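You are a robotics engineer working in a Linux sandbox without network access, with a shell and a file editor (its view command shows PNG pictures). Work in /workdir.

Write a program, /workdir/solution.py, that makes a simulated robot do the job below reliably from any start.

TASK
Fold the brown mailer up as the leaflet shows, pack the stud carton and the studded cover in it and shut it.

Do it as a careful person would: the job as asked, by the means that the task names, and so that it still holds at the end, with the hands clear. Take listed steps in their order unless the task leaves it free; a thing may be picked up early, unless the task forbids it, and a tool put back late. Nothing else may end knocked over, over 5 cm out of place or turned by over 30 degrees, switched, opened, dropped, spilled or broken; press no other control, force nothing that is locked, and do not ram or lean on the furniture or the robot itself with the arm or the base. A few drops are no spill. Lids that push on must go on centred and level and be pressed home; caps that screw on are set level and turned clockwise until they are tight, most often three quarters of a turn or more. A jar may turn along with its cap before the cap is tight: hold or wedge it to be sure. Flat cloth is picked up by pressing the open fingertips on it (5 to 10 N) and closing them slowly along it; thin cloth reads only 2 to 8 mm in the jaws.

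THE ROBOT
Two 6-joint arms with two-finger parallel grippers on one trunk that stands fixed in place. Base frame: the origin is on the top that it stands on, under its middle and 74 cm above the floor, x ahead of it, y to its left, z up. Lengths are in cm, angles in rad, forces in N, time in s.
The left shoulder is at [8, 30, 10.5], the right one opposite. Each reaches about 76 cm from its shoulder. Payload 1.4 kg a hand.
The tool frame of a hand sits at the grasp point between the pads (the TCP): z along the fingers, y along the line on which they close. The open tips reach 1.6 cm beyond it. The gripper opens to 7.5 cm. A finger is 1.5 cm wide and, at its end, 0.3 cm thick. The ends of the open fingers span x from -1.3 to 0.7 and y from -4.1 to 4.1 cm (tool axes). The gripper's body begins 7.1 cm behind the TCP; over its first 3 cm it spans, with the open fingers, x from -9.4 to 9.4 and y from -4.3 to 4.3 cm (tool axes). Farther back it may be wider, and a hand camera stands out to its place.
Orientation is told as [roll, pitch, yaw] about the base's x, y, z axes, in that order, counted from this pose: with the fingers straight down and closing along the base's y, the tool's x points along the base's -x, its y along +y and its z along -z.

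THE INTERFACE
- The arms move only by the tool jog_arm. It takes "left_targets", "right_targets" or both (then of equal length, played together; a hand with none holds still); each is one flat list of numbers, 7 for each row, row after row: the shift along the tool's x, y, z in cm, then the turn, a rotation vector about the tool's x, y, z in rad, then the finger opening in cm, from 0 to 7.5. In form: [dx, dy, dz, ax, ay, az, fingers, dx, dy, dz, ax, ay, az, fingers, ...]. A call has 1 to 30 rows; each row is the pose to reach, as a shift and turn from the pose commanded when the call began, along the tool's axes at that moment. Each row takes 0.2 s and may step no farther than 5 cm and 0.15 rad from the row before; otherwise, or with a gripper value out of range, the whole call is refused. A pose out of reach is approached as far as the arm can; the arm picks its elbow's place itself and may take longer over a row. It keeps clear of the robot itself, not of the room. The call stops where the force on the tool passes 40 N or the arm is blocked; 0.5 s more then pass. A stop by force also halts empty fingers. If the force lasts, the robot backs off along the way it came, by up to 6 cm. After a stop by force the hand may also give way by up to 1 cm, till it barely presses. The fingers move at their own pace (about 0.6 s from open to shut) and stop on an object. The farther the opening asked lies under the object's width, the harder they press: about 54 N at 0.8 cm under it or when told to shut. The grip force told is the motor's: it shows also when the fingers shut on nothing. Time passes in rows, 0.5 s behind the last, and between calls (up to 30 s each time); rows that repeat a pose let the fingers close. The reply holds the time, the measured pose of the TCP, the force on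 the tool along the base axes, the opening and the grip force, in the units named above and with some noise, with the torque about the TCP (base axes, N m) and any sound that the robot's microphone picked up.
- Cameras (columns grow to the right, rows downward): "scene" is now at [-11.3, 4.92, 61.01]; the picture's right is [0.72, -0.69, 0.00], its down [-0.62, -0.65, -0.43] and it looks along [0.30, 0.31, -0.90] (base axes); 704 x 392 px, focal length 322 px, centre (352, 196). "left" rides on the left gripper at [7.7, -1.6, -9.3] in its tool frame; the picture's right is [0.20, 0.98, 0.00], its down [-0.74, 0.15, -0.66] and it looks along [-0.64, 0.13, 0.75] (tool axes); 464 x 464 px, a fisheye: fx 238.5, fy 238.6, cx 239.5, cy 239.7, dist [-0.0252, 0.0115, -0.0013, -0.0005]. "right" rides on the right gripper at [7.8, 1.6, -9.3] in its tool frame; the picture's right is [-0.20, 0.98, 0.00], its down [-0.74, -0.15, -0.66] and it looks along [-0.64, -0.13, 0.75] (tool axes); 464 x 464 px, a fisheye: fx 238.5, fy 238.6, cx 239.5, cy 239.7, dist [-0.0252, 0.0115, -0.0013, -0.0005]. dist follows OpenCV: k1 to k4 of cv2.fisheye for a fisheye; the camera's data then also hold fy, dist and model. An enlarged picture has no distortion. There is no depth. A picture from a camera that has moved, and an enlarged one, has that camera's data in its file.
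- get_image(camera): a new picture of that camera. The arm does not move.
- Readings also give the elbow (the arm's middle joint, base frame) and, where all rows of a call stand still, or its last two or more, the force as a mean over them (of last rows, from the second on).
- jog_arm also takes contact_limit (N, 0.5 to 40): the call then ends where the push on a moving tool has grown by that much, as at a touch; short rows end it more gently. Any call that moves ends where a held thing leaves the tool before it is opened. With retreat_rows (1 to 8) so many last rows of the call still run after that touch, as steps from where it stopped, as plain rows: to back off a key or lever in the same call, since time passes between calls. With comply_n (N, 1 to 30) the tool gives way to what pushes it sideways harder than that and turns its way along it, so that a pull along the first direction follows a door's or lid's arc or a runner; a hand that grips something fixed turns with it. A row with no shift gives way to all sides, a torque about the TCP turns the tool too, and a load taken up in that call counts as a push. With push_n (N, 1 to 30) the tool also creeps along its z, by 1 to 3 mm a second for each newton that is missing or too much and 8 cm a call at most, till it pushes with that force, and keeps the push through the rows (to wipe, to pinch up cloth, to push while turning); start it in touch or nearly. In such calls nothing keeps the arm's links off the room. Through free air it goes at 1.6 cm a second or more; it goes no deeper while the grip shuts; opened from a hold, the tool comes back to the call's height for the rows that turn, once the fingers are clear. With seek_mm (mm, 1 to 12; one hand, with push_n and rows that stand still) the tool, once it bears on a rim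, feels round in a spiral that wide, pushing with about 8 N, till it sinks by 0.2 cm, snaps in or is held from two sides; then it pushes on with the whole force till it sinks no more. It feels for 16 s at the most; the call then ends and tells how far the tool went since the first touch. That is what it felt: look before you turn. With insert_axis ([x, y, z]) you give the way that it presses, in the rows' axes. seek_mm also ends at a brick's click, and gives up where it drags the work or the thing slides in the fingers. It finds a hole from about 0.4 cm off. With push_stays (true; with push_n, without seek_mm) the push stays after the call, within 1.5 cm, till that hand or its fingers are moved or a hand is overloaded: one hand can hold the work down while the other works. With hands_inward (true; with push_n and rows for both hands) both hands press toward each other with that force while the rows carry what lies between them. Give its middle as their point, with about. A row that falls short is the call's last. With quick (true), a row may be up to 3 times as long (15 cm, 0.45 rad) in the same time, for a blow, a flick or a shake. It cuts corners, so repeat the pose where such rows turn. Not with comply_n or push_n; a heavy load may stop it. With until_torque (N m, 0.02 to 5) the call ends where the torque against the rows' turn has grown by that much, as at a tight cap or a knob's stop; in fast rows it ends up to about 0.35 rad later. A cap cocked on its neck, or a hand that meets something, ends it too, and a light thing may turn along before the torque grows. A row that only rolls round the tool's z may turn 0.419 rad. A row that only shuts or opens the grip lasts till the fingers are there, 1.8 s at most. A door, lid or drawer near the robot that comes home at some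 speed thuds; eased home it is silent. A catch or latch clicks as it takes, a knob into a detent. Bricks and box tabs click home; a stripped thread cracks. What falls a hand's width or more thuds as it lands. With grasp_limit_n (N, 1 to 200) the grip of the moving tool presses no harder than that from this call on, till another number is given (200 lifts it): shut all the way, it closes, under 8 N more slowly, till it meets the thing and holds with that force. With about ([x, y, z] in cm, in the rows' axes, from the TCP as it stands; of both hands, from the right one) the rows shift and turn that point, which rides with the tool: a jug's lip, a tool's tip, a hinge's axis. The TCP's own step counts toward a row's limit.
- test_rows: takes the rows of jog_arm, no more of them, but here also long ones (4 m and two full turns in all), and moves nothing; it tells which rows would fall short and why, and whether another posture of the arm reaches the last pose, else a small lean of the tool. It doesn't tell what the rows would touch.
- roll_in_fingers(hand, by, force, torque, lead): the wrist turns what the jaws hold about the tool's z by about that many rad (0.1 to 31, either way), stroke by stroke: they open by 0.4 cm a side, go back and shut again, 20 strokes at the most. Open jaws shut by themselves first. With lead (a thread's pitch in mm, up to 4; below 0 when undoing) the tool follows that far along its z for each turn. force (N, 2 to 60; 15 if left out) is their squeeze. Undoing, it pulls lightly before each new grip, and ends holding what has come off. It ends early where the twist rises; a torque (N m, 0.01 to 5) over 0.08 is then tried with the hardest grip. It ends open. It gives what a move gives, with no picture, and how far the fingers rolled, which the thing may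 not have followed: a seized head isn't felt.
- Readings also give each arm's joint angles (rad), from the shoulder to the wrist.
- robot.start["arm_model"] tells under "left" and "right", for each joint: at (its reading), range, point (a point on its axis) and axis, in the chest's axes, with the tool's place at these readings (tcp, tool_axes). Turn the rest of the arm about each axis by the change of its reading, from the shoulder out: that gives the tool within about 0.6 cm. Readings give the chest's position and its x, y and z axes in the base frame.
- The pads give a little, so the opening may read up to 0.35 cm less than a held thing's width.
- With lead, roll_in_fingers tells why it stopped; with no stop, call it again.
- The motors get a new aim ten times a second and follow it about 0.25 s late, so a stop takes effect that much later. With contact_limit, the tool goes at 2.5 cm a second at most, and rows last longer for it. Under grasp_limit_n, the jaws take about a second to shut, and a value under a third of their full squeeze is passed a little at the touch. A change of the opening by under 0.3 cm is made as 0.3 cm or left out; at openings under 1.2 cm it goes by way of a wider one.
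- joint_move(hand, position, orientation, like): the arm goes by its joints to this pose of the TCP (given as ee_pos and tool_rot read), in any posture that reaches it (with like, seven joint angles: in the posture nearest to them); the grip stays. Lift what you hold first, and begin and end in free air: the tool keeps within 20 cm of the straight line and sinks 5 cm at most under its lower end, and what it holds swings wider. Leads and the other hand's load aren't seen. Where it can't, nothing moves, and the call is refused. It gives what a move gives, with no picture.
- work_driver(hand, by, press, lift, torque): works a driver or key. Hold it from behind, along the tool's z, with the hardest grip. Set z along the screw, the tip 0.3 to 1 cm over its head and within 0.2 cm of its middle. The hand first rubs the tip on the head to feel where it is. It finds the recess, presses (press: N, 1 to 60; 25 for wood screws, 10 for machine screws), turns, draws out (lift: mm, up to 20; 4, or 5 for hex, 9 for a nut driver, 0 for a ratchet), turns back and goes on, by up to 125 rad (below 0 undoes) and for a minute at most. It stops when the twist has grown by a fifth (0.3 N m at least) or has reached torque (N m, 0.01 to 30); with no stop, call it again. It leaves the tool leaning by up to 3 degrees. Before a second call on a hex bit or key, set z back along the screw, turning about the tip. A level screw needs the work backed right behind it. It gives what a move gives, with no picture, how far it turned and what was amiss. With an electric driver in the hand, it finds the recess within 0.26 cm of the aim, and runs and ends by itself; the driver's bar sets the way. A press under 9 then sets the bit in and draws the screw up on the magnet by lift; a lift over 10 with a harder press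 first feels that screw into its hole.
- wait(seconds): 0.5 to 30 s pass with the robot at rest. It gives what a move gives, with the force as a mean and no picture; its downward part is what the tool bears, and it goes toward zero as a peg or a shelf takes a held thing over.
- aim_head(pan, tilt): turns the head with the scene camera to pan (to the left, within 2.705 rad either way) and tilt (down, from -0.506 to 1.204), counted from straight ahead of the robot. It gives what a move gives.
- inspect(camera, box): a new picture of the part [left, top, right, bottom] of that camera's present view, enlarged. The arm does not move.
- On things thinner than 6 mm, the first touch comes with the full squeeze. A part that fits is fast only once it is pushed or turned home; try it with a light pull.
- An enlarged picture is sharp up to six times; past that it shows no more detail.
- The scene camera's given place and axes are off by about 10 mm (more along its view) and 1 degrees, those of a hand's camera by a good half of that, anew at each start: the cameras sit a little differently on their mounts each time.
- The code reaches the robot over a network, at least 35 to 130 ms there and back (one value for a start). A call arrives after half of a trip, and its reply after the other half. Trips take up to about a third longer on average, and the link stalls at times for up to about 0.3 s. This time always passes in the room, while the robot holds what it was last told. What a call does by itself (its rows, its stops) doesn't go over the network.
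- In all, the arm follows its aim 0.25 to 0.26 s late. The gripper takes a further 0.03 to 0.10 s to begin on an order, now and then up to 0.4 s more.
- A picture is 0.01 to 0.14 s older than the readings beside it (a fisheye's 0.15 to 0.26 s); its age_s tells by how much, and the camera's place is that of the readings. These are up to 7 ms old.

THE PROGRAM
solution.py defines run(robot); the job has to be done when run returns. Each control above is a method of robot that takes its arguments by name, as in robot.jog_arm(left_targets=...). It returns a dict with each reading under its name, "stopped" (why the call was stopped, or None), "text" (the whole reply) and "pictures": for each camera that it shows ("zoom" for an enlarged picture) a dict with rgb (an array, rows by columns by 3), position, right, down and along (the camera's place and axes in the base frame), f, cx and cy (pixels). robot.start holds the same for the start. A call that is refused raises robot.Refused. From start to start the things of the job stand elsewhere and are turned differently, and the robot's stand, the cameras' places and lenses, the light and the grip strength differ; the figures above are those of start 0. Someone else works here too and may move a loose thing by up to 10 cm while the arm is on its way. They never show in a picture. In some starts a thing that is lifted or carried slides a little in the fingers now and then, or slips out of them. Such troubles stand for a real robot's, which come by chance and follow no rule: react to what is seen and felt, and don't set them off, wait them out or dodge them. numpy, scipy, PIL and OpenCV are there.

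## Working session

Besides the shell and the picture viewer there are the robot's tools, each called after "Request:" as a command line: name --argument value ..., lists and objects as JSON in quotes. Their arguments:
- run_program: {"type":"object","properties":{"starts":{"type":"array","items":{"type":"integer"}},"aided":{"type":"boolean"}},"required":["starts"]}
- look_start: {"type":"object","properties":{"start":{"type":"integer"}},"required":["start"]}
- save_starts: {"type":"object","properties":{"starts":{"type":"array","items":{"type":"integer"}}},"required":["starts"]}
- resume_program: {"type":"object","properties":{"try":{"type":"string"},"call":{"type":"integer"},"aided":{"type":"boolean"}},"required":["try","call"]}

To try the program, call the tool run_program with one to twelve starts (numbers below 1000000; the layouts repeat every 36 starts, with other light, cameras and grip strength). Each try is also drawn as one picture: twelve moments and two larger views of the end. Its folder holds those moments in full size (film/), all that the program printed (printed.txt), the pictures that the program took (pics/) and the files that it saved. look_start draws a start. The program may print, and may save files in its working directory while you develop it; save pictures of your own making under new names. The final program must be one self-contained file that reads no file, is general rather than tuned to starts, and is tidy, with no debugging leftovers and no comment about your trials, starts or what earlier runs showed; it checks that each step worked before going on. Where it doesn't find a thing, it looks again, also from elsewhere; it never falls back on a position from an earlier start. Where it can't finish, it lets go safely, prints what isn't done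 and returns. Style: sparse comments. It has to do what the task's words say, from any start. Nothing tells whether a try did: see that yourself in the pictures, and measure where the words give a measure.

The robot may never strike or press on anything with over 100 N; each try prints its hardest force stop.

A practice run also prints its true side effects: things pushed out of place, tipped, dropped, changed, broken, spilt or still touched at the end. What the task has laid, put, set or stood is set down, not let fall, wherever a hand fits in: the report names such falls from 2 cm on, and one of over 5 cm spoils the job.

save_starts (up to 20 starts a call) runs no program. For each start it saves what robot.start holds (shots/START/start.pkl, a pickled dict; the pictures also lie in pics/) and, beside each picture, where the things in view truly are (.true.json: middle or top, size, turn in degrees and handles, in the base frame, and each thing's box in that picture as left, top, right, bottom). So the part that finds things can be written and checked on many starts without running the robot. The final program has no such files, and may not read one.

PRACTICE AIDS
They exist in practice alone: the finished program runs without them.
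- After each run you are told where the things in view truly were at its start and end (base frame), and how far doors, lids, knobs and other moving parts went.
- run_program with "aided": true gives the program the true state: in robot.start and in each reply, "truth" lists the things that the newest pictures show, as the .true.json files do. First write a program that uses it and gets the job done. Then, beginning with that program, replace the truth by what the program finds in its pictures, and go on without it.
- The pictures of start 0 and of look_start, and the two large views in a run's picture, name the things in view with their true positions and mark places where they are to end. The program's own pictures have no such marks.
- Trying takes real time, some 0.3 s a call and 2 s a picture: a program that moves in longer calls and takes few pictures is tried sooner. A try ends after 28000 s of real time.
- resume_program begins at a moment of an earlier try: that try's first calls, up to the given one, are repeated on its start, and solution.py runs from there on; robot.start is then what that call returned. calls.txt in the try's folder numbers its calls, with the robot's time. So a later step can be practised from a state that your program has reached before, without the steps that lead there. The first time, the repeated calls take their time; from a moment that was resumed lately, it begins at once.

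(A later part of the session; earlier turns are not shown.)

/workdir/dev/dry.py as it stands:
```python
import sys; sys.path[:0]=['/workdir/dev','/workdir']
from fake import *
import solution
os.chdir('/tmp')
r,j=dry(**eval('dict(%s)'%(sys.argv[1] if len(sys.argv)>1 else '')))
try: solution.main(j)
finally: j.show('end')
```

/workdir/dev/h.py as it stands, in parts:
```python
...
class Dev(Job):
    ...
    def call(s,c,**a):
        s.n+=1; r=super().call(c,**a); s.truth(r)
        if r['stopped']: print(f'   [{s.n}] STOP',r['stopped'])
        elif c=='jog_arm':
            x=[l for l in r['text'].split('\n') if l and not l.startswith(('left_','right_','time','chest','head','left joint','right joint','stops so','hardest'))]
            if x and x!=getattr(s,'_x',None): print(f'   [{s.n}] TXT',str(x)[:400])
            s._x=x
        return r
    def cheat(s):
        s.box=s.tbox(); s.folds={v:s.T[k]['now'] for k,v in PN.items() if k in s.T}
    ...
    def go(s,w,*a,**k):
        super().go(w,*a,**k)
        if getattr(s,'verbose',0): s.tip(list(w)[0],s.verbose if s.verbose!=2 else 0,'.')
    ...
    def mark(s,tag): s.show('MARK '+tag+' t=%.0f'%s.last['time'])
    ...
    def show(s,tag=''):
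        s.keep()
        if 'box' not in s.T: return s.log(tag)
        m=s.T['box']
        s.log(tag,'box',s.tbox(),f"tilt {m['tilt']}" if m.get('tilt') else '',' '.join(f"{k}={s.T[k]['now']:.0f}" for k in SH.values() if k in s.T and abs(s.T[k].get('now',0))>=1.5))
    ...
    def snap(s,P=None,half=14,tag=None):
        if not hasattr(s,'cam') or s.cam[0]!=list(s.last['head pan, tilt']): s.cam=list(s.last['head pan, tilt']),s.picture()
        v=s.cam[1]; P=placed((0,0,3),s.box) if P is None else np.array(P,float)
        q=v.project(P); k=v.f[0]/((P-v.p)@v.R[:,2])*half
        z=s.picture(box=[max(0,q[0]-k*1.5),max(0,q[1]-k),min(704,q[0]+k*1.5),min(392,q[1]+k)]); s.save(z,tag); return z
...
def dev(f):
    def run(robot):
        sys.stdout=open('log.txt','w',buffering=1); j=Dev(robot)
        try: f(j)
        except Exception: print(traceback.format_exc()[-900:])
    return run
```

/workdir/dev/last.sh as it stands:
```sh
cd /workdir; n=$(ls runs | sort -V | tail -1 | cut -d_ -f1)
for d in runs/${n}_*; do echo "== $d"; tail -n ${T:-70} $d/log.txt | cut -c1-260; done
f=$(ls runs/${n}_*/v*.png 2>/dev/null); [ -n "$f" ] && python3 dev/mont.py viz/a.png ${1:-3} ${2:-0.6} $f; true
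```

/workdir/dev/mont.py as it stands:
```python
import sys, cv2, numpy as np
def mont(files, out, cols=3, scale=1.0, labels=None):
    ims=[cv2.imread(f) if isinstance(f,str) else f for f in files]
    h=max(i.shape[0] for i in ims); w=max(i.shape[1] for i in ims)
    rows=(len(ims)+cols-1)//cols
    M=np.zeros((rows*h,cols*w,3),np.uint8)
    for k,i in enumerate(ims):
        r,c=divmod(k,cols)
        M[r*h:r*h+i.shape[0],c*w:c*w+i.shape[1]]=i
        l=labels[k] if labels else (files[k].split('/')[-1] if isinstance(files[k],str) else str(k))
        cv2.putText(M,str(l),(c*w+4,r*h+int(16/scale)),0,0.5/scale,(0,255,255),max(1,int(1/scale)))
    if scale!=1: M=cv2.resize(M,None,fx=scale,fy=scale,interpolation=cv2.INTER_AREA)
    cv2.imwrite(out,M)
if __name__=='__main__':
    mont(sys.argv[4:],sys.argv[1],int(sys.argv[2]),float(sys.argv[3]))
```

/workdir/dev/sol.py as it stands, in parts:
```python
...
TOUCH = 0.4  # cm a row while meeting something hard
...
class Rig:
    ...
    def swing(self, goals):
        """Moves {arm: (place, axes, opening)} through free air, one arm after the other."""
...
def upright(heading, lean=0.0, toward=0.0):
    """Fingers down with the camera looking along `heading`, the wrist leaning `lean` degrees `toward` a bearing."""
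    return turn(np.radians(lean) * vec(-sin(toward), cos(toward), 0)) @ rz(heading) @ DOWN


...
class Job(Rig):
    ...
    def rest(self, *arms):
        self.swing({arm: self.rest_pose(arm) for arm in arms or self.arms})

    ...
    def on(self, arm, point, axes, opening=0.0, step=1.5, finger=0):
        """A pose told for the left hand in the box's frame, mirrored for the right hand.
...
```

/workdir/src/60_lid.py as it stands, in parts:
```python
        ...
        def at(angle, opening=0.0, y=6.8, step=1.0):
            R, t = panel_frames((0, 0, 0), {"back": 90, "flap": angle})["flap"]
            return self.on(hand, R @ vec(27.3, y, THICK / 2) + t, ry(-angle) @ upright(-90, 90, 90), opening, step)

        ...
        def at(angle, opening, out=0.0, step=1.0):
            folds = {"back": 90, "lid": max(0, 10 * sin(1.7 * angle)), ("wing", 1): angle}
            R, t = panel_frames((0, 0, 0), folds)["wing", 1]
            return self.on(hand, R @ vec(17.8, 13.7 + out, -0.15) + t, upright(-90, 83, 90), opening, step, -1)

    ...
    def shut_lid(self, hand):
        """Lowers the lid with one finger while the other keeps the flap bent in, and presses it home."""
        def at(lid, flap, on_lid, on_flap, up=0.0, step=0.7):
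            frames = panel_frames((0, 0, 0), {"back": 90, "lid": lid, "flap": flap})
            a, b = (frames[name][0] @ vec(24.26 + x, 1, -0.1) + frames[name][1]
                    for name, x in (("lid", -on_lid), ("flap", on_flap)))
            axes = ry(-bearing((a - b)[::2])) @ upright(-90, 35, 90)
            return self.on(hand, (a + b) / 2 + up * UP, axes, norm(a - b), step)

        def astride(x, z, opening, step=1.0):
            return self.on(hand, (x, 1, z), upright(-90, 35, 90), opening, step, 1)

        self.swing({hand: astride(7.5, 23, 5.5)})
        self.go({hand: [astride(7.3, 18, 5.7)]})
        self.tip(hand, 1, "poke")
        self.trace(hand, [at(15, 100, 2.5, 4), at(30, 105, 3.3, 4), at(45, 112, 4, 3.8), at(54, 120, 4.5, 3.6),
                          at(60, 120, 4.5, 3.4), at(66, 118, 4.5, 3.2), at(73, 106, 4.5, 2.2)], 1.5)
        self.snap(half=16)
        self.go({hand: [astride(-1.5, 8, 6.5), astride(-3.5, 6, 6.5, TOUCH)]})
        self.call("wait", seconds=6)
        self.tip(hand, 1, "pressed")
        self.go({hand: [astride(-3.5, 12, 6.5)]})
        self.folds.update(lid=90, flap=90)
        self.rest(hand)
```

Request:
resume_program --try "058_start13" --call 384 --aided true

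```text
start 13: the program ran to its end; ended at 965 s after 59 calls; force stops 0; side effects: none; picture: runs/059_start13/film.png
truly, at the start (base frame, cm): brown mailer middle [21.8, 1.4, 0.2], turned 79.0 degrees; stud carton middle [9.1, 60.9, 1.0], turned -2.0 degrees; brown mailer inside top [21.4, 1.5, 0.3], turned 79.0 degrees; studded cover middle [19.3, 36.6, 0.9], turned -129.0 degrees; brown mailer left front ear middle [28.2, -13.3, 0.2], turned to -0.0 degrees (shut 90.0, open 0.0); brown mailer left inner wall middle [17.9, -18.8, 0.2], turned to 0.0 degrees (shut 90.0, open 0.0); brown mailer left wall top middle [18.6, -15.6, 0.2], turned to 0.0 degrees (shut 90.0, open 0.0); brown mailer left outer wall middle [19.2, -12.2, 0.2], turned to 0.0 degrees (shut 90.0, open 0.0); brown mailer front wall middle [30.8, -0.3, 0.2], turned to 0.0 degrees (shut 90.0, open 0.0); brown mailer left back ear middle [10.4, -9.9, 0.2], turned to 0.0 degrees (shut 90.0, open 0.0); brown mailer right inner wall middle [25.6, 21.7, 0.2], turned to 0.0 degrees (shut 90.0, open 0.0); brown mailer back wall middle [12.7, 3.1, 0.2], turned to -0.0 degrees (shut 90.0, open 0.0); brown mailer right front ear middle [33.2, 12.7, 0.2], turned to -0.0 degrees (shut 90.0, open 0.0); brown mailer right wall top middle [25.0, 18.4, 0.2], turned to 0.0 degrees (shut 90.0, open 0.0)
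truly, at the end (base frame, cm): brown mailer middle [34.4, -1.5, 0.2], turned -115.0 degrees; stud carton middle [32.7, -5.8, 1.3], turned 156.0 degrees; studded cover middle [35.4, 1.5, 1.2], turned -22.0 degrees; brown mailer right wall top middle [30.0, -11.0, 6.3], turned to 81.1 degrees (shut 90.0, open 0.0); brown mailer right lid wing middle [30.2, -10.2, 8.1], turned to 89.6 degrees (shut 90.0, open 0.0); brown mailer right outer wall middle [29.8, -11.3, 3.2], turned to 89.6 degrees (shut 90.0, open 0.0); brown mailer right inner wall middle [30.1, -10.7, 3.4], turned to 98.1 degrees (shut 90.0, open 0.0); brown mailer right front ear middle [26.9, -9.6, 3.1], turned to 89.6 degrees (shut 90.0, open 0.0); brown mailer left wall top middle [38.9, 8.0, 6.3], turned to 77.9 degrees (shut 90.0, open 0.0); brown mailer left lid wing middle [38.5, 7.4, 8.1], turned to 88.6 degrees (shut 90.0, open 0.0); brown mailer left outer wall middle [39.1, 8.3, 3.2], turned to 89.7 degrees (shut 90.0, open 0.0); brown mailer left inner wall middle [38.8, 7.7, 3.4], turned to 101.3 degrees (shut 90.0, open 0.0); brown mailer tuck flap middle [29.1, 1.0, 12.2], turned to 63.3 degrees (shut 90.0, open 0.0)
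truly, parts that move: brown mailer left front ear turns from 90 (shut) to 0 (open) degrees: -0 at the start, -0 to -0 on the way, -0 at the end; brown mailer left inner wall turns from 90 (shut) to 0 (open) degrees: 0 at the start, 0 to 102.5 on the way, 101.3 at the end; brown mailer left wall top turns from 90 (shut) to 0 (open) degrees: 0 at the start, 0 to 78.9 on the way, 77.9 at the end; brown mailer left outer wall turns from 90 (shut) to 0 (open) degrees: 0 at the start, 0 to 90.3 on the way, 89.7 at the end; brown mailer front wall turns from 90 (shut) to 0 (open) degrees: 0 at the start, 0 to 89.9 on the way, 89.9 at the end; brown mailer left back ear turns from 90 (shut) to 0 (open) degrees: 0 at the start, 0 to 0 on the way, 0 at the end; brown mailer right inner wall turns from 90 (shut) to 0 (open) degrees: 0 at the start, 0 to 99.2 on the way, 98.1 at the end; brown mailer back wall turns from 90 (shut) to 0 (open) degrees: -0 at the start, -0 to 91.3 on the way, 91.3 at the end
```

```bash
cd /workdir; sh dev/last.sh 2 0.8
```

```text
== runs/059_start13
nearest state /workdir/states/s13_800.8.pkl 816.3
[308] MARK packed t=823 box [28.3 -3.4  0. ]  FW=89 BW=89 lFE=90 rFE=90 lBE=90 rBE=90 lOW=90 rOW=90 lWT=79 rWT=82 lIW=100 rIW=97
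[310] held tip [-2.43 10.57  3.83] F[0.1, -0.3, 1.1] op 0.86 box [28.3 -3.4  0. ]  FW=89 BW=89 lFE=90 rFE=90 lBE=90 rBE=90 lOW=90 rOW=90 lWT=79 rWT=82 lIW=102 rIW=97
[313] poked tip [ 1.93  8.73 11.24] F[-2.8, -3.4, 0.5] op 6.07 box [28.1  5.5 -8. ] tilt 1 FW=89 BW=91 lFE=90 rFE=90 lBE=90 rBE=90 lOW=90 rOW=90 lWT=78 rWT=82 lIW=102 rIW=97 LID=2 rWG=115
[318] pinched tip [ 4.01  6.32 11.83] F[2.0, -1.1, 0.3] op 2.21 box [28.5  5.8 -6. ] tilt 1 FW=89 BW=91 lFE=90 rFE=90 lBE=90 rBE=90 lOW=90 rOW=90 lWT=78 rWT=82 lIW=102 rIW=97 rWG=152
[319] wing box [28.4  5.8 -7. ] tilt 1 FW=89 BW=91 lFE=90 rFE=90 lBE=90 rBE=90 lOW=90 rOW=90 lWT=78 rWT=82 lIW=102 rIW=97 rWG=90
[322] MARK right t=869 box [28.4  5.8 -6. ]  FW=89 BW=90 lFE=90 rFE=90 lBE=90 rBE=90 lOW=90 rOW=90 lWT=78 rWT=82 lIW=102 rIW=97 rWG=90
[324] held tip [-2.54 10.69  3.8 ] F[-1.0, -1.5, 2.2] op 0.86 box [28.4  5.9 -7. ]  FW=89 BW=90 lFE=90 rFE=90 lBE=90 rBE=90 lOW=90 rOW=90 lWT=78 rWT=82 lIW=102 rIW=98 rWG=90
[327] clasped tip [ 6.13  6.67 21.34] F[-1.1, 1.2, 0.2] op 0.22 box [28.2 -5.5  6. ]  FW=90 BW=90 lFE=90 rFE=90 lBE=90 rBE=90 lOW=90 rOW=90 lWT=78 rWT=81 lIW=102 rIW=99 rWG=90
[333] turned tip [ 3.16  6.86 16.97] F[-1.9, -3.2, 3.3] op 0.22 box [28.4 -5.5  6. ]  FW=90 BW=90 lFE=90 rFE=90 lBE=90 rBE=90 lOW=90 rOW=90 lWT=78 rWT=81 lIW=102 rIW=99 LID=2 rWG=90 FLAP=109
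[336] flap box [28.3 -5.5  6. ]  FW=90 BW=90 lFE=90 rFE=90 lBE=90 rBE=90 lOW=90 rOW=90 lWT=78 rWT=81 lIW=102 rIW=99 rWG=90 FLAP=63
[338] poked tip [ 2.46  8.79 11.5 ] F[-3.4, 4.3, 0.8] op 6.05 box [28.2 -5.7  7. ] tilt 1 FW=90 BW=91 lFE=90 rFE=90 lBE=90 rBE=90 lOW=90 rOW=90 lWT=78 rWT=81 lIW=102 rIW=99 LID=3 lWG=112 rWG=90 FLAP=63
[343] pinched tip [ 4.12  6.36 11.81] F[2.7, 3.0, 0.5] op 2.28 box [28.5 -5.9  5. ]  FW=90 BW=91 lFE=90 rFE=90 lBE=90 rBE=90 lOW=90 rOW=90 lWT=78 rWT=81 lIW=101 rIW=99 LID=2 lWG=151 rWG=90 FLAP=63
[344] wing box [28.5 -5.9  5. ]  FW=90 BW=91 lFE=90 rFE=90 lBE=90 rBE=90 lOW=90 rOW=90 lWT=78 rWT=81 lIW=101 rIW=99 lWG=89 rWG=90 FLAP=63
[346] MARK left t=934 box [28.5 -5.9  5. ]  FW=90 BW=91 lFE=90 rFE=90 lBE=90 rBE=90 lOW=90 rOW=90 lWT=78 rWT=81 lIW=101 rIW=98 lWG=89 rWG=90 FLAP=63
[349] . tip [ 1.11  1.05 18.11] F[2.4, -1.9, 4.0] op 5.81 box [28.5 -5.9  5. ]  FW=90 BW=91 lFE=90 rFE=90 lBE=90 rBE=90 lOW=90 rOW=90 lWT=78 rWT=81 lIW=101 rIW=98 LID=2 lWG=89 rWG=90 FLAP=91
[349] poke tip [ 6.92  1.03 18.08] F[2.4, -1.9, 4.0] op 5.81 box [28.5 -5.9  5. ]  FW=90 BW=91 lFE=90 rFE=90 lBE=90 rBE=90 lOW=90 rOW=90 lWT=78 rWT=81 lIW=101 rIW=98 LID=2 lWG=89 rWG=90 FLAP=91
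[350] . tip [-0.51  0.89 17.29] F[-1.0, 1.0, 3.0] op 4.75 box [28.4 -5.9  5. ]  FW=90 BW=91 lFE=90 rFE=90 lBE=90 rBE=90 lOW=90 rOW=90 lWT=78 rWT=81 lIW=101 rIW=98 LID=13 lWG=89 rWG=90 FLAP=86
[351] . tip [-2.92  0.4  14.45] F[0.7, 0.6, 4.4] op 4.75 box [28.4 -5.9  5. ]  FW=90 BW=91 lFE=90 rFE=90 lBE=90 rBE=90 lOW=90 rOW=90 lWT=78 rWT=81 lIW=101 rIW=98 LID=30 lWG=89 rWG=90 FLAP=95
[352] . tip [-4.58  0.44 11.76] F[1.0, -2.1, 3.6] op 4.75 box [28.4 -5.9  5. ]  FW=90 BW=91 lFE=90 rFE=90 lBE=90 rBE=90 lOW=90 rOW=90 lWT=78 rWT=81 lIW=101 rIW=98 LID=46 lWG=89 rWG=90 FLAP=94
[353] . tip [-4.6   0.72  9.59] F[-0.4, -4.6, 5.1] op 4.58 box [29.3 -5.7  5. ]  FW=90 BW=91 lFE=90 rFE=90 lBE=90 rBE=90 lOW=90 rOW=90 lWT=78 rWT=81 lIW=101 rIW=98 LID=60 lWG=89 rWG=90 FLAP=89
[354] . tip [-4.32  1.39  8.2 ] F[0.7, -1.6, 2.6] op 4.39 box [30.2 -5.3  4. ]  FW=90 BW=91 lFE=90 rFE=90 lBE=90 rBE=90 lOW=90 rOW=90 lWT=78 rWT=81 lIW=101 rIW=98 LID=69 lWG=89 rWG=90 FLAP=80
[355] . tip [-4.61  1.36  7.72] F[1.2, -2.2, 2.0] op 4.39 box [30.2 -5.3  4. ]  FW=90 BW=91 lFE=90 rFE=90 lBE=90 rBE=90 lOW=90 rOW=90 lWT=78 rWT=81 lIW=101 rIW=98 LID=72 lWG=89 rWG=90 FLAP=76
[356] . tip [-5.03  0.92  7.85] F[-2.4, 4.2, -0.7] op 4.7 box [30.2 -5.3  4. ]  FW=90 BW=91 lFE=90 rFE=90 lBE=90 rBE=90 lOW=90 rOW=90 lWT=78 rWT=81 lIW=101 rIW=98 LID=72 lWG=89 rWG=90 FLAP=64
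[358] . tip [-8.93  0.2   6.83] F[3.3, -0.7, 3.9] op 6.5 box [28.7 -5.5  7. ]  FW=90 BW=91 lFE=90 rFE=90 lBE=90 rBE=90 lOW=90 rOW=90 lWT=78 rWT=81 lIW=101 rIW=98 LID=85 lWG=89 rWG=90 FLAP=58
[359] pressed tip [-2.46  0.39  7.09] F[2.6, -1.1, 3.4] op 6.5 box [28.7 -5.5  7. ]  FW=90 BW=91 lFE=90 rFE=90 lBE=90 rBE=90 lOW=90 rOW=90 lWT=78 rWT=81 lIW=101 rIW=98 LID=85 lWG=89 rWG=90 FLAP=58
[360] . tip [-9.65  0.87 11.77] F[-0.2, 0.6, -2.5] op 6.48 box [28.3 -5.4  7. ]  FW=90 BW=91 lFE=90 rFE=90 lBE=90 rBE=90 lOW=90 rOW=90 lWT=78 rWT=81 lIW=101 rIW=98 LID=60 lWG=89 rWG=90 FLAP=58
[361] MARK done t=965 box [ 34.4  -1.5 -25. ]  FW=90 BW=91 lFE=90 rFE=90 lBE=90 rBE=90 lOW=90 rOW=90 lWT=78 rWT=81 lIW=101 rIW=98 LID=60 lWG=89 rWG=90 FLAP=63
```

View /workdir/viz/a.png

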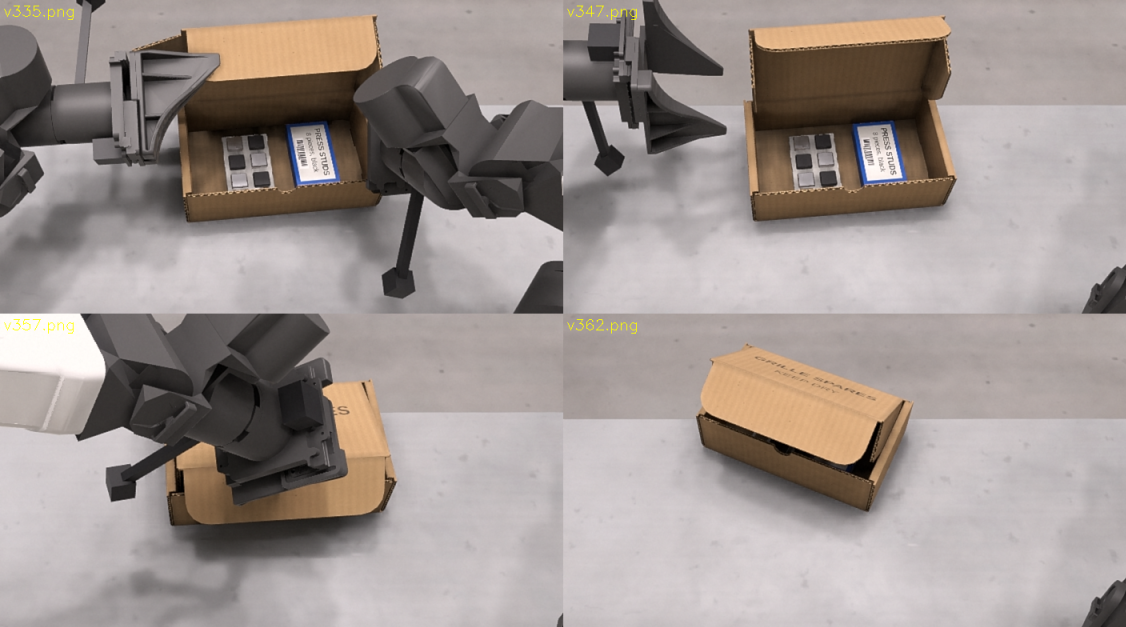

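```bash
cd /workdir; grep -n " 93[3-5]\." runs/059_start13/calls.txt; python3 - <<'E'
import re
s=open('src/60_lid.py').read()
s=s.replace("""[at(15, 100, 2.5, 4), at(30, 105, 3.3, 4), at(45, 112, 4, 3.8), at(54, 120, 4.5, 3.6),
                          at(60, 120, 4.5, 3.4), at(66, 118, 4.5, 3.2), at(73, 106, 4.5, 2.2)]""","""[at(15, 105, 3, 4.4), at(30, 118, 4.8, 4.6), at(42, 130, 5.6, 4.7), at(53, 130, 5.6, 4.7),
                          at(62, 130, 5.6, 4.5), at(69, 123, 5.5, 3.8), at(76, 106, 5, 2.2)]""")
open('src/60_lid.py','w').write(s)
E
cat > solution.py <<'E'
import sys; sys.path.insert(0,'/workdir/dev')
from h import *
def main(j):
    L,R=j.arms
    j.verbose=-1; j.shut_lid(L); j.mark('done'); j.snap(half=18); j.call('wait',seconds=20); j.show('later'); print(j.clicks)
run=dev(main)
E
python3 dev/dry.py "box=(28,-6,6),edge=38,angles={**TRAY,'FLAP':63,'lWG':89,'rWG':89},items=((28.3,-9.9,0,.3),(28.3,-2.1,0,.3))" | sed 's/FW=.*rIW=[0-9]*//' 
```

```text
427:427 934.0 s jog_arm
428:428 934.1 s inspect
[2] t=7.0 . tip [ 1.52  0.96 18.02] F[0, 0, 0] op 5.7 box [28. -6.  6.]   lWG=89 rWG=89 FLAP=63
[2] t=7.0 poke tip [ 7.22  0.94 18.  ] F[0, 0, 0] op 5.7 box [28. -6.  6.]   lWG=89 rWG=89 FLAP=63
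[3] t=8.7 . tip [ 0.06  0.7  17.7 ] F[0, 0, 0] op 5.23 box [28.  -6.1  5.9]   LID=4 lWG=89 rWG=89 FLAP=51
        hits l.f0/LID:14.7 l.f1/FLAP:7.4 l.f1'/FLAP:6.0
[4] t=10.6 . tip [-3.19  0.56 12.59] F[0, 0, 0] op 5.31 box [28.9 -6.1  5.5] tilt 31  LID=86 lWG=97 rWG=97
        hits l.f0/LID:13.5 l.f1/FLAP:4.8 l.f1'/FLAP:4.1 l.f1''/FLAP:2.0
[5] t=11.7 . tip [-3.18  0.69 10.63] F[0, 0, 0] op 4.91 box [29.2 -6.   5.3] tilt 35  LID=96 lWG=98 rWG=98
        hits l.f0/LID:3.5 l.f1/FLAP:1.9 l.f1'/FLAP:1.4 l.f1''/FLAP:0.9
[6] t=12.8 . tip [-3.64  0.75  8.85] F[0, 0, 0] op 4.91 box [28.9 -6.   5.2] tilt 29  LID=96 lWG=99 rWG=99
        hits l.f0/LID:2.7 l.f1/FLAP:1.6 l.f1'/FLAP:0.8 l.f1''/FLAP:0.2
[7] t=13.7 . tip [-4.09  0.72  7.74] F[0, 0, 0] op 4.88 box [28.8 -6.   5.2] tilt 23  LID=97 lWG=99 rWG=99
        hits l.f0/LID:4.5 l.f1/FLAP:1.8 l.f1'/FLAP:0.7 l.f1/FW:2.3
[8] t=14.6 . tip [-4.1   0.71  7.48] F[0, 0, 0] op 5.18 box [28.9 -6.   5.2] tilt 22  LID=97 lWG=100 rWG=100
        hits l.f1/FW:1.2 l.f0/LID:5.5 l.f1/FLAP:2.3 l.f1'/FLAP:0.9
[9] t=15.7 . tip [-4.05  0.73  8.28] F[0, 0, 0] op 5.39 box [29.  -5.9  5.2] tilt 26  LID=96 lWG=98 rWG=98
        hits l.f1/FW:0.6 l.f0/LID:11.6 l.f1/FLAP:4.8 l.f1'/FLAP:1.9
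[10] t=18.4 . tip [-9.49 -0.11  7.73] F[0, 0, 0] op 6.56 box [28.3 -6.5  6.5] tilt 6  LID=94 lWG=97 rWG=97
        hits l.f0/LID:12.7 l.f1/FLAP:7.1 l.f1'/FLAP:3.2
[11] t=24.4 pressed tip [-3.57  0.48  6.93] F[0, 0, 0] op 6.5 box [28.7 -6.2  5.2]   LID=90 lWG=96 rWG=96 FLAP=12
        hits l.f0/LID:5.2 l.f1/FLAP:3.4
[12] t=26.1 . tip [-10.2    0.94  12.06] F[0, 0, 0] op 6.5 box [28.7 -6.2  5.2]   LID=62 lWG=95 rWG=95 FLAP=22
        hits l.f0/LID:1.9
[13] t=30.6 done box [ 23.5   9.8 -70.5]   LID=59 lWG=94 rWG=94 FLAP=22
        hits l.f1/FLAP:3.5 l.f0/LID:2.8 l.f1/FW:7.5
[14] t=50.6 later box [ 23.5   9.8 -70.5]   LID=58 lWG=93 rWG=93 FLAP=22
0
[14] t=50.6 end box [ 23.5   9.8 -70.5]   LID=58 lWG=93 rWG=93 FLAP=22
```

```bash
cd /workdir; python3 - <<'E'
import re
s=open('src/60_lid.py').read()
s=s.replace("astride(7.5, 23, 5.5)","astride(7.4, 23, 4.5)").replace("astride(7.3, 18, 5.7)","astride(7.4, 17.3, 4.7)").replace("at(15, 105, 3, 4.4), at(30, 118, 4.8, 4.6)","at(12, 118, 3, 4.3), at(28, 125, 4.8, 4.6)")
open('src/60_lid.py','w').write(s)
E
python3 dev/dry.py "box=(28,-6,6),edge=38,angles={**TRAY,'FLAP':63,'lWG':89,'rWG':89},items=((28.3,-9.9,0,.3),(28.3,-2.1,0,.3))" | sed 's/FW=.*rIW=[0-9]*//' 
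```

```text
[2] t=7.2 . tip [ 2.61  0.92 17.71] F[0, 0, 0] op 4.7 box [28. -6.  6.]   LID=7 lWG=89 rWG=89 FLAP=102
        hits l.f1/FLAP:1.4
[2] t=7.2 poke tip [ 7.31  0.89 17.74] F[0, 0, 0] op 4.7 box [28. -6.  6.]   LID=7 lWG=89 rWG=89 FLAP=102
[3] t=8.7 . tip [-0.07  0.84 16.04] F[0, 0, 0] op 4.35 box [28. -6.  6.]   LID=25 lWG=89 rWG=89 FLAP=103
        hits l.f1/FLAP:1.5 l.f0/LID:1.3
[4] t=10.2 . tip [-1.99  0.88 12.99] F[0, 0, 0] op 4.81 box [28.1 -6.   5.9]   LID=43 lWG=89 rWG=89 FLAP=113
        hits l.f1/FLAP:1.8 l.f0/LID:1.4
[5] t=11.5 . tip [-2.85  0.85 10.64] F[0, 0, 0] op 4.9 box [28.3 -6.   5.9] tilt 3  LID=60 lWG=94 rWG=94 FLAP=114
        hits l.f0/LID:2.4 l.f1/FLAP:1.9
[6] t=12.6 . tip [-3.56  0.94  8.54] F[0, 0, 0] op 4.9 box [28.5 -5.9  5.6]   LID=68 lWG=95 rWG=95 FLAP=114
        hits l.f0/LID:1.7 l.f1/FLAP:2.0
[7] t=13.5 . tip [-3.7   1.    7.32] F[0, 0, 0] op 4.85 box [28.6 -5.9  5.6]   LID=74 lWG=96 rWG=96 FLAP=114
        hits l.f0/LID:1.3 l.f1/FLAP:1.9
[8] t=14.4 . tip [-4.24  1.03  6.97] F[0, 0, 0] op 5.14 box [28.6 -5.8  5.5]   LID=77 lWG=95 rWG=95 FLAP=107
        hits l.f0/LID:2.7 l.f1/FLAP:1.9
[9] t=15.5 . tip [-5.3   1.03  6.99] F[0, 0, 0] op 5.24 box [28.6 -5.8  5.5]   LID=79 lWG=96 rWG=96 FLAP=94
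        hits l.f0/LID:2.7 l.f1/FLAP:1.7
[10] t=18.2 . tip [-9.71  0.77  6.32] F[0, 0, 0] op 6.5 box [28.6 -5.9  5.6]   LID=90 lWG=96 rWG=96 FLAP=90
        hits l.f0/LID:1.8
[11] t=24.2 pressed tip [-3.36  0.91  6.25] F[0, 0, 0] op 6.5 box [28.5 -5.8  5.5]   LID=91 lWG=96 rWG=96 FLAP=89
        hits l.f0/LID:0.6
[12] t=25.9 . tip [-9.92  1.01 12.04] F[0, 0, 0] op 6.5 box [28.5 -5.8  5.5]   LID=91 lWG=96 rWG=96 FLAP=89
        hits l.f0/LID:0.4
[13] t=30.4 done box [28.5 -5.8  5.5]   LID=90 lWG=96 rWG=96 FLAP=90
[14] t=50.4 later box [28.5 -5.8  5.5]   LID=87 lWG=96 rWG=96 FLAP=92
0
[14] t=50.4 end box [28.5 -5.8  5.5]   LID=87 lWG=96 rWG=96 FLAP=92
```

Request:
resume_program --try "059_start13" --call 427 --aided true

```text
start 13: the program ran to its end; ended at 987 s after 16 calls; force stops 0; side effects: none; picture: runs/060_start13/film.png
truly, at the start (base frame, cm): brown mailer middle [21.8, 1.4, 0.2], turned 79.0 degrees; stud carton middle [9.1, 60.9, 1.0], turned -2.0 degrees; brown mailer inside top [21.4, 1.5, 0.3], turned 79.0 degrees; studded cover middle [19.3, 36.6, 0.9], turned -129.0 degrees; brown mailer left front ear middle [28.2, -13.3, 0.2], turned to -0.0 degrees (shut 90.0, open 0.0); brown mailer left inner wall middle [17.9, -18.8, 0.2], turned to 0.0 degrees (shut 90.0, open 0.0); brown mailer left wall top middle [18.6, -15.6, 0.2], turned to 0.0 degrees (shut 90.0, open 0.0); brown mailer left outer wall middle [19.2, -12.2, 0.2], turned to 0.0 degrees (shut 90.0, open 0.0); brown mailer front wall middle [30.8, -0.3, 0.2], turned to 0.0 degrees (shut 90.0, open 0.0); brown mailer left back ear middle [10.4, -9.9, 0.2], turned to 0.0 degrees (shut 90.0, open 0.0); brown mailer right inner wall middle [25.6, 21.7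, 0.2], turned to 0.0 degrees (shut 90.0, open 0.0); brown mailer back wall middle [12.7, 3.1, 0.2], turned to -0.0 degrees (shut 90.0, open 0.0); brown mailer right front ear middle [33.2, 12.7, 0.2], turned to -0.0 degrees (shut 90.0, open 0.0); brown mailer right wall top middle [25.0, 18.4, 0.2], turned to 0.0 degrees (shut 90.0, open 0.0)
truly, at the end (base frame, cm): brown mailer middle [26.7, -5.7, 0.2], turned -84.0 degrees; brown mailer right wall top middle [27.8, -16.2, 6.3], turned to 81.1 degrees (shut 90.0, open 0.0); brown mailer right outer wall middle [27.9, -16.5, 3.2], turned to 89.6 degrees (shut 90.0, open 0.0); brown mailer right lid wing middle [27.5, -15.4, 4.4], turned to 89.8 degrees (shut 90.0, open 0.0); brown mailer right inner wall middle [27.8, -15.8, 3.4], turned to 98.1 degrees (shut 90.0, open 0.0); brown mailer lid middle [26.8, -5.7, 6.7], turned to 84.5 degrees (shut 90.0, open 0.0); brown mailer tuck flap middle [20.9, -6.3, 4.4], turned to 94.7 degrees (shut 90.0, open 0.0); brown mailer front wall middle [20.6, -6.3, 3.2], turned to 89.2 degrees (shut 90.0, open 0.0); brown mailer left wall top middle [25.6, 4.8, 6.3], turned to 77.9 degrees (shut 90.0, open 0.0); brown mailer left outer wall middle [25.6, 5.1, 3.2], turned to 89.7 degrees (shut 90.0, open 0.0); brown mailer left inner wall middle [25.7, 4.4, 3.4], turned to 101.3 degrees (shut 90.0, open 0.0); brown mailer back wall middle [32.8, -5.1, 3.2], turned to 91.3 degrees (shut 90.0, open 0.0); brown mailer left lid wing middle [25.5, 4.0, 4.5], turned to 88.9 degrees (shut 90.0, open 0.0)
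truly, parts that move: brown mailer left front ear turns from 90 (shut) to 0 (open) degrees: -0 at the start, -0 to -0 on the way, -0 at the end; brown mailer left inner wall turns from 90 (shut) to 0 (open) degrees: 0 at the start, 0 to 102.5 on the way, 101.3 at the end; brown mailer left wall top turns from 90 (shut) to 0 (open) degrees: 0 at the start, 0 to 78.9 on the way, 77.9 at the end; brown mailer left outer wall turns from 90 (shut) to 0 (open) degrees: 0 at the start, 0 to 90.3 on the way, 89.7 at the end; brown mailer front wall turns from 90 (shut) to 0 (open) degrees: 0 at the start, 0 to 89.5 on the way, 89.2 at the end; brown mailer left back ear turns from 90 (shut) to 0 (open) degrees: 0 at the start, 0 to 0 on the way, 0 at the end; brown mailer right inner wall turns from 90 (shut) to 0 (open) degrees: 0 at the start, 0 to 99.2 on the way, 98.1 at the end; brown mailer back wall turns from 90 (shut) to 0 (open) degrees: -0 at the start, -0 to 91.3 on the way, 91.3 at the end
```

```bash
cd /workdir; sh dev/last.sh 2 0.8 | sed 's/lFE=.*rIW=[0-9]*//'
```

```text
== runs/060_start13
[348] . tip [ 2.27  1.04 17.81] F[2.7, -0.7, 4.2] op 4.8 box [28.5 -5.9  5. ]  FW=90 BW=91  LID=2 lWG=89 rWG=90 FLAP=97
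[348] poke tip [ 7.07  1.01 17.81] F[2.7, -0.7, 4.2] op 4.8 box [28.5 -5.9  5. ]  FW=90 BW=91  LID=2 lWG=89 rWG=90 FLAP=97
[349] . tip [-0.07  0.94 16.25] F[1.1, 1.1, 4.6] op 4.27 box [28.5 -5.9  5. ]  FW=90 BW=91  LID=13 lWG=89 rWG=90 FLAP=104
[350] . tip [-0.95  0.18 13.96] F[1.9, -0.3, 6.1] op 4.66 box [28.5 -5.9  5. ]  FW=90 BW=91  LID=19 lWG=89 rWG=90 FLAP=119
[351] . tip [-2.46  0.13 11.46] F[0.8, -1.0, 6.1] op 4.75 box [28.4 -5.9  5. ]  FW=90 BW=91  LID=33 lWG=89 rWG=90 FLAP=125
[352] . tip [-3.35  0.18  9.66] F[1.9, -4.2, 4.8] op 4.78 box [28.4 -5.9  5. ]  FW=90 BW=91  LID=45 lWG=89 rWG=90 FLAP=125
[353] . tip [-3.98  0.28  8.31] F[3.1, -5.1, 3.7] op 4.78 box [28.3 -5.7  6. ]  FW=90 BW=91  LID=54 lWG=89 rWG=90 FLAP=123
[354] . tip [-4.62  0.31  7.81] F[-0.3, 1.1, 3.9] op 5.14 box [28.3 -5.7  6. ]  FW=90 BW=91  LID=58 lWG=89 rWG=90 FLAP=118
[355] . tip [-5.25  0.45  7.65] F[0.1, 0.9, 1.8] op 5.14 box [28.2 -5.6  6. ]  FW=90 BW=91  LID=67 lWG=89 rWG=90 FLAP=107
[357] . tip [-9.18 -0.05  6.81] F[3.2, -1.0, 3.2] op 6.48 box [26.8 -5.7  6. ]  FW=89 BW=91  LID=84 lWG=89 rWG=90 FLAP=95
[358] pressed tip [-2.71  0.01  7.08] F[3.1, -1.6, 2.6] op 6.48 box [26.8 -5.7  6. ]  FW=89 BW=91  LID=85 lWG=89 rWG=90 FLAP=95
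[359] . tip [-9.87  1.07 11.75] F[0.6, 0.7, -1.8] op 6.46 box [26.7 -5.7  6. ]  FW=89 BW=91  LID=84 lWG=89 rWG=90 FLAP=95
[360] MARK done t=966 box [26.7 -5.7  6. ]  FW=89 BW=91  LID=84 lWG=89 rWG=90 FLAP=95
[362] later box [26.7 -5.7  6. ]  FW=89 BW=91  LID=84 lWG=89 rWG=90 FLAP=95
2
```

View /workdir/viz/a.png

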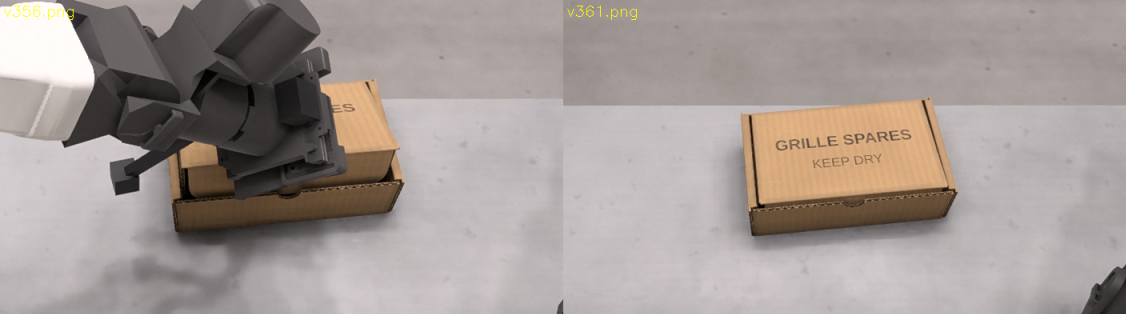

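```bash
cd /workdir; tail -3 runs/060_start13/calls.txt; cat > solution.py <<'E'
import sys; sys.path.insert(0,'/workdir/dev')
from h import *
def main(j):
    L,R=j.arms
    j.cheat()
    at=lambda z,step=1: j.on(L,(-4,0,z),upright(-40,15,140),0,step)
    j.swing({L:at(10)}); j.verbose=2
    for z in (7,6.5,6,5.5,5,4.5): j.go({L:[at(z,TOUCH)]})
    j.call('wait',seconds=4); j.go({L:[at(10)]})
    j.rest(L); j.mark('done'); j.snap(half=14); j.call('wait',seconds=20); j.show('later'); print(j.clicks)
run=dev(main)
E
```

```text
441 966.3 s jog_arm
442 966.3 s inspect
443 986.9 s wait
```

Request:
resume_program --try "060_start13" --call 443 --aided true

```text
start 13: the program ran to its end; ended at 1031 s after 12 calls; force stops 0; side effects: none; picture: runs/061_start13/film.png
truly, at the start (base frame, cm): brown mailer middle [21.8, 1.4, 0.2], turned 79.0 degrees; stud carton middle [9.1, 60.9, 1.0], turned -2.0 degrees; brown mailer inside top [21.4, 1.5, 0.3], turned 79.0 degrees; studded cover middle [19.3, 36.6, 0.9], turned -129.0 degrees; brown mailer left front ear middle [28.2, -13.3, 0.2], turned to -0.0 degrees (shut 90.0, open 0.0); brown mailer left inner wall middle [17.9, -18.8, 0.2], turned to 0.0 degrees (shut 90.0, open 0.0); brown mailer left wall top middle [18.6, -15.6, 0.2], turned to 0.0 degrees (shut 90.0, open 0.0); brown mailer left outer wall middle [19.2, -12.2, 0.2], turned to 0.0 degrees (shut 90.0, open 0.0); brown mailer front wall middle [30.8, -0.3, 0.2], turned to 0.0 degrees (shut 90.0, open 0.0); brown mailer left back ear middle [10.4, -9.9, 0.2], turned to 0.0 degrees (shut 90.0, open 0.0); brown mailer right inner wall middle [25.6, 21.7, 0.2], turned to 0.0 degrees (shut 90.0, open 0.0); brown mailer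 back wall middle [12.7, 3.1, 0.2], turned to -0.0 degrees (shut 90.0, open 0.0); brown mailer right front ear middle [33.2, 12.7, 0.2], turned to -0.0 degrees (shut 90.0, open 0.0); brown mailer right wall top middle [25.0, 18.4, 0.2], turned to 0.0 degrees (shut 90.0, open 0.0)
truly, at the end (base frame, cm): brown mailer middle [26.7, -5.7, 0.2], turned -84.0 degrees; brown mailer right wall top middle [27.8, -16.2, 6.3], turned to 81.1 degrees (shut 90.0, open 0.0); brown mailer right outer wall middle [27.9, -16.5, 3.2], turned to 89.6 degrees (shut 90.0, open 0.0); brown mailer right inner wall middle [27.8, -15.8, 3.4], turned to 98.1 degrees (shut 90.0, open 0.0); brown mailer right lid wing middle [27.7, -15.3, 3.8], turned to 89.8 degrees (shut 90.0, open 0.0); brown mailer lid middle [26.8, -5.7, 6.0], turned to 91.0 degrees (shut 90.0, open 0.0); brown mailer front wall middle [20.6, -6.3, 3.2], turned to 89.2 degrees (shut 90.0, open 0.0); brown mailer tuck flap middle [20.9, -6.3, 3.1], turned to 88.6 degrees (shut 90.0, open 0.0); brown mailer left wall top middle [25.6, 4.8, 6.3], turned to 77.9 degrees (shut 90.0, open 0.0); brown mailer left outer wall middle [25.6, 5.1, 3.2], turned to 89.7 degrees (shut 90.0, open 0.0); brown mailer left inner wall middle [25.7, 4.4, 3.4], turned to 101.3 degrees (shut 90.0, open 0.0); brown mailer left front ear middle [22.2, 4.4, 3.1], turned to 89.6 degrees (shut 90.0, open 0.0); brown mailer left lid wing middle [25.7, 4.0, 3.8], turned to 89.0 degrees (shut 90.0, open 0.0); brown mailer back wall middle [32.8, -5.1, 3.2], turned to 91.2 degrees (shut 90.0, open 0.0)
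truly, parts that move: brown mailer left front ear turns from 90 (shut) to 0 (open) degrees: -0 at the start, -0 to 89.6 on the way, 89.6 at the end; brown mailer left inner wall turns from 90 (shut) to 0 (open) degrees: 0 at the start, 0 to 101.4 on the way, 101.3 at the end; brown mailer left wall top turns from 90 (shut) to 0 (open) degrees: 0 at the start, 0 to 77.9 on the way, 77.9 at the end; brown mailer left outer wall turns from 90 (shut) to 0 (open) degrees: 0 at the start, 0 to 89.7 on the way, 89.7 at the end; brown mailer front wall turns from 90 (shut) to 0 (open) degrees: 0 at the start, 0 to 89.5 on the way, 89.2 at the end; brown mailer left back ear turns from 90 (shut) to 0 (open) degrees: 0 at the start, 0 to 0 on the way, 0 at the end; brown mailer right inner wall turns from 90 (shut) to 0 (open) degrees: 0 at the start, 0 to 98.2 on the way, 98.1 at the end; brown mailer back wall turns from 90 (shut) to 0 (open) degrees: -0 at the start, -0 to 91.3 on the way, 91.2 at the end
```

```bash
cd /workdir; sh dev/last.sh 2 1 | sed 's/lFE=.*rIW=[0-9]*//'
```

```text
== runs/061_start13
[364] . tip [-4.39  0.12  7.07] F[0.7, -3.6, 3.3] op 0.0 box [26.7 -5.7  6. ]  FW=89 BW=91  LID=85 lWG=89 rWG=90 FLAP=94
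[365] . tip [-4.49  0.06  6.49] F[0.6, -1.6, 3.1] op 0.0 box [26.7 -5.7  6. ]  FW=89 BW=91  LID=88 lWG=89 rWG=90 FLAP=92
[366] . tip [-4.48  0.06  5.94] F[0.2, -1.7, 3.5] op 0.0 box [26.7 -5.7  6. ]  FW=89 BW=91  LID=91 lWG=89 rWG=90 FLAP=89
[367] . tip [-4.45  0.07  5.92] F[0.6, -3.0, 6.5] op 0.0 box [26.7 -5.7  6. ]  FW=89 BW=91  LID=91 lWG=89 rWG=90 FLAP=89
[368] . tip [-4.54  0.11  5.8 ] F[1.2, -2.8, 9.5] op 0.0 box [26.7 -5.7  6. ]  FW=89 BW=91  LID=91 lWG=89 rWG=90 FLAP=89
[369] . tip [-4.45  0.07  5.84] F[-1.3, -1.3, 11.3] op 0.0 box [26.7 -5.7  6. ]  FW=89 BW=91  LID=91 lWG=89 rWG=90 FLAP=88
[371] . tip [-4.31 -0.12 10.39] F[-2.8, 3.2, -2.9] op 0.0 box [26.7 -5.7  6. ]  FW=89 BW=91  LID=91 lWG=89 rWG=90 FLAP=89
[372] MARK done t=1010 box [26.7 -5.7  6. ]  FW=89 BW=91  LID=91 lWG=89 rWG=90 FLAP=89
[374] later box [26.7 -5.7  6. ]  FW=89 BW=91  LID=91 lWG=89 rWG=90 FLAP=89
2
```

```bash
cd /workdir; ls runs | tr '\n' ' '; for d in $(ls runs); do if grep -q "blank" runs/$d/log.txt 2>/dev/null; then echo "== $d"; grep -E "^\[[0-9]+\] \[.*\] \[.*\] box|^     [lr] p" runs/$d/log.txt | cut -c1-150 | head -22; fi; done | tail -90
```

```text
002_start0 004_start1 005_start5 006_start5 007_start5 008_start5 009_start0 010_start0 011_start0 012_start0 013_start0 014_start0 015_start0 016_start0 016_start13 016_start25 016_start49 017_start0 018_start0 019_start0 019_start8 020_start0 021_start0 021_start13 022_start13 023_start13 024_start13 025_start13 026_start13 027_start13 028_start13 029_start13 030_start13 031_start13 032_start13 033_start13 034_start13 035_start13 036_start13 037_start13 038_start13 039_start13 040_start13 041_start13 042_start13 043_start13 044_start13 045_start13 046_start13 047_start13 048_start13 049_start13 050_start13 051_start13 052_start13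 053_start13 054_start13 055_start13 056_start13 057_start13 058_start13 059_start13 060_start13 061_start13 == 017_start0
     l p [30.07 42.18 12.73] dp [ 0.07  0.18 -0.27] dR [ 0.2  0.4 -0. ] F [3.5, 1.2, 2.4] op 7.49
     r p [ 30.08 -41.96  12.92] dp [ 0.08  0.04 -0.08] dR [ 0.   0.3 -0. ] F [3.8, -1.0, 1.8] op 7.49
== 018_start0
     l p [30.07 42.18 12.73] dp [ 0.07  0.18 -0.27] dR [ 0.2  0.4 -0. ] F [3.5, 1.2, 2.4] op 7.49
     r p [ 30.08 -41.96  12.92] dp [ 0.08  0.04 -0.08] dR [ 0.   0.3 -0. ] F [3.8, -1.0, 1.8] op 7.49
== 019_start0
== 019_start8
== 021_start0
[42] [ 25.5    1.12 166.81] [ 23.47   1.46 166.83] box [ 24.    1.5 167. ]  
[47] [ 25.5   0.  225. ] [ 24.5   -1.49 207.06] box [  25.    -1.7 -153. ]  
[52] [ 25.5   0.  225. ] [ 24.71  -1.13 215.9 ] box [  25.2   -1.4 -144. ]  
[57] [ 25.5   0.  315. ] [ 23.99  -2.02 261.12] box [ 24.4  -2.2 -99. ]  
[62] [ 23.   0. 315.] [ 22.3   -1.48 284.59] box [ 22.7  -1.6 -75. ]  
[67] [ 23.   0. 315.] [ 22.3   -1.58 284.5 ] box [ 22.7  -1.7 -75. ]  
[72] [ 23.   0. 315.] [ 22.22  -1.46 293.56] box [ 22.6  -1.6 -66. ]  
[77] [ 23.   0. 315.] [ 22.17  -1.32 297.65] box [ 22.6  -1.4 -62. ]  
[82] [ 23.   0. 315.] [ 22.24  -1.19 300.74] box [ 22.6  -1.3 -59. ]  
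[87] [ 23.   0. 315.] [ 22.22  -1.15 300.71] box [ 22.6  -1.2 -59. ]  
[92] [ 23.   0. 315.] [ 22.23  -1.14 302.53] box [ 22.6  -1.2 -57. ]  
[97] [ 23.   0. 315.] [ 22.27  -1.09 303.82] box [ 22.6  -1.2 -56. ]  
[102] [ 23.   0. 360.] [ 23.55  -0.91 351.35] box [23.9 -1.  -9. ]  
[107] [ 23.   0. 360.] [ 23.26  -0.63 353.53] box [23.5 -0.7 -6. ]  
== 021_start13
[42] [ 25.5   0.  225. ] [ 24.27  -1.28 207.51] box [  24.5   -1.8 -153. ]  
[47] [ 25.5   0.  225. ] [ 24.89  -1.   218.91] box [  25.1   -1.5 -141. ]  
[52] [ 25.5   0.  315. ] [ 25.95  -0.7  259.38] box [  26.2   -1.1 -101. ]  
[57] [ 25.5   0.  315. ] [ 25.64  -0.49 280.74] box [ 25.9  -0.9 -80. ]  
[62] [ 23.   0. 315.] [ 23.98   0.46 294.6 ] box [ 24.2   0.  -66. ]  
[67] [ 23.   0. 315.] [ 23.19  -0.   301.55] box [ 23.5  -0.4 -59. ]  
[72] [ 23.   0. 315.] [ 22.89  -0.22 306.27] box [ 23.1  -0.6 -54. ]  
[77] [ 23.   0. 360.] [ 23.83  -0.85 350.35] box [ 24.   -1.2 -10. ]  
[82] [ 23.   0. 360.] [ 23.41  -0.53 353.93] box [23.6 -0.9 -7. ]  
[87] [ 23.   0. 360.] [ 23.3   -0.45 355.05] box [23.5 -0.8 -5. ]  
[92] [ 23.   0. 360.] [ 23.18  -0.36 356.09] box [23.4 -0.7 -4. ]  
== 031_start13
[145] [ 26.57   0.32 371.2 ] [24.59 -0.49  0.73] box [24.6 -0.6  0. ]  
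== 038_start13
[150] [30.  4.  0.] [26.86  1.53 -0.23] box [26.8  1.4 -1. ]  
== 039_start13
     r p [31.77  3.05  0.04] dp [-0.63 -0.32  0.74] dR [-0.2  1.   0.3] F [-3.9, -4.8, -1.0] op 0.0
     r p [31.77  3.05  0.04] dp [-0.66 -0.26  0.74] dR [-0.2  1.   0.3] F [-4.2, -4.1, 1.7] op 0.0
[153] [28.8  3.   0. ] [26.11  0.88  0.08] box [26.1  0.8  0. ]  
```

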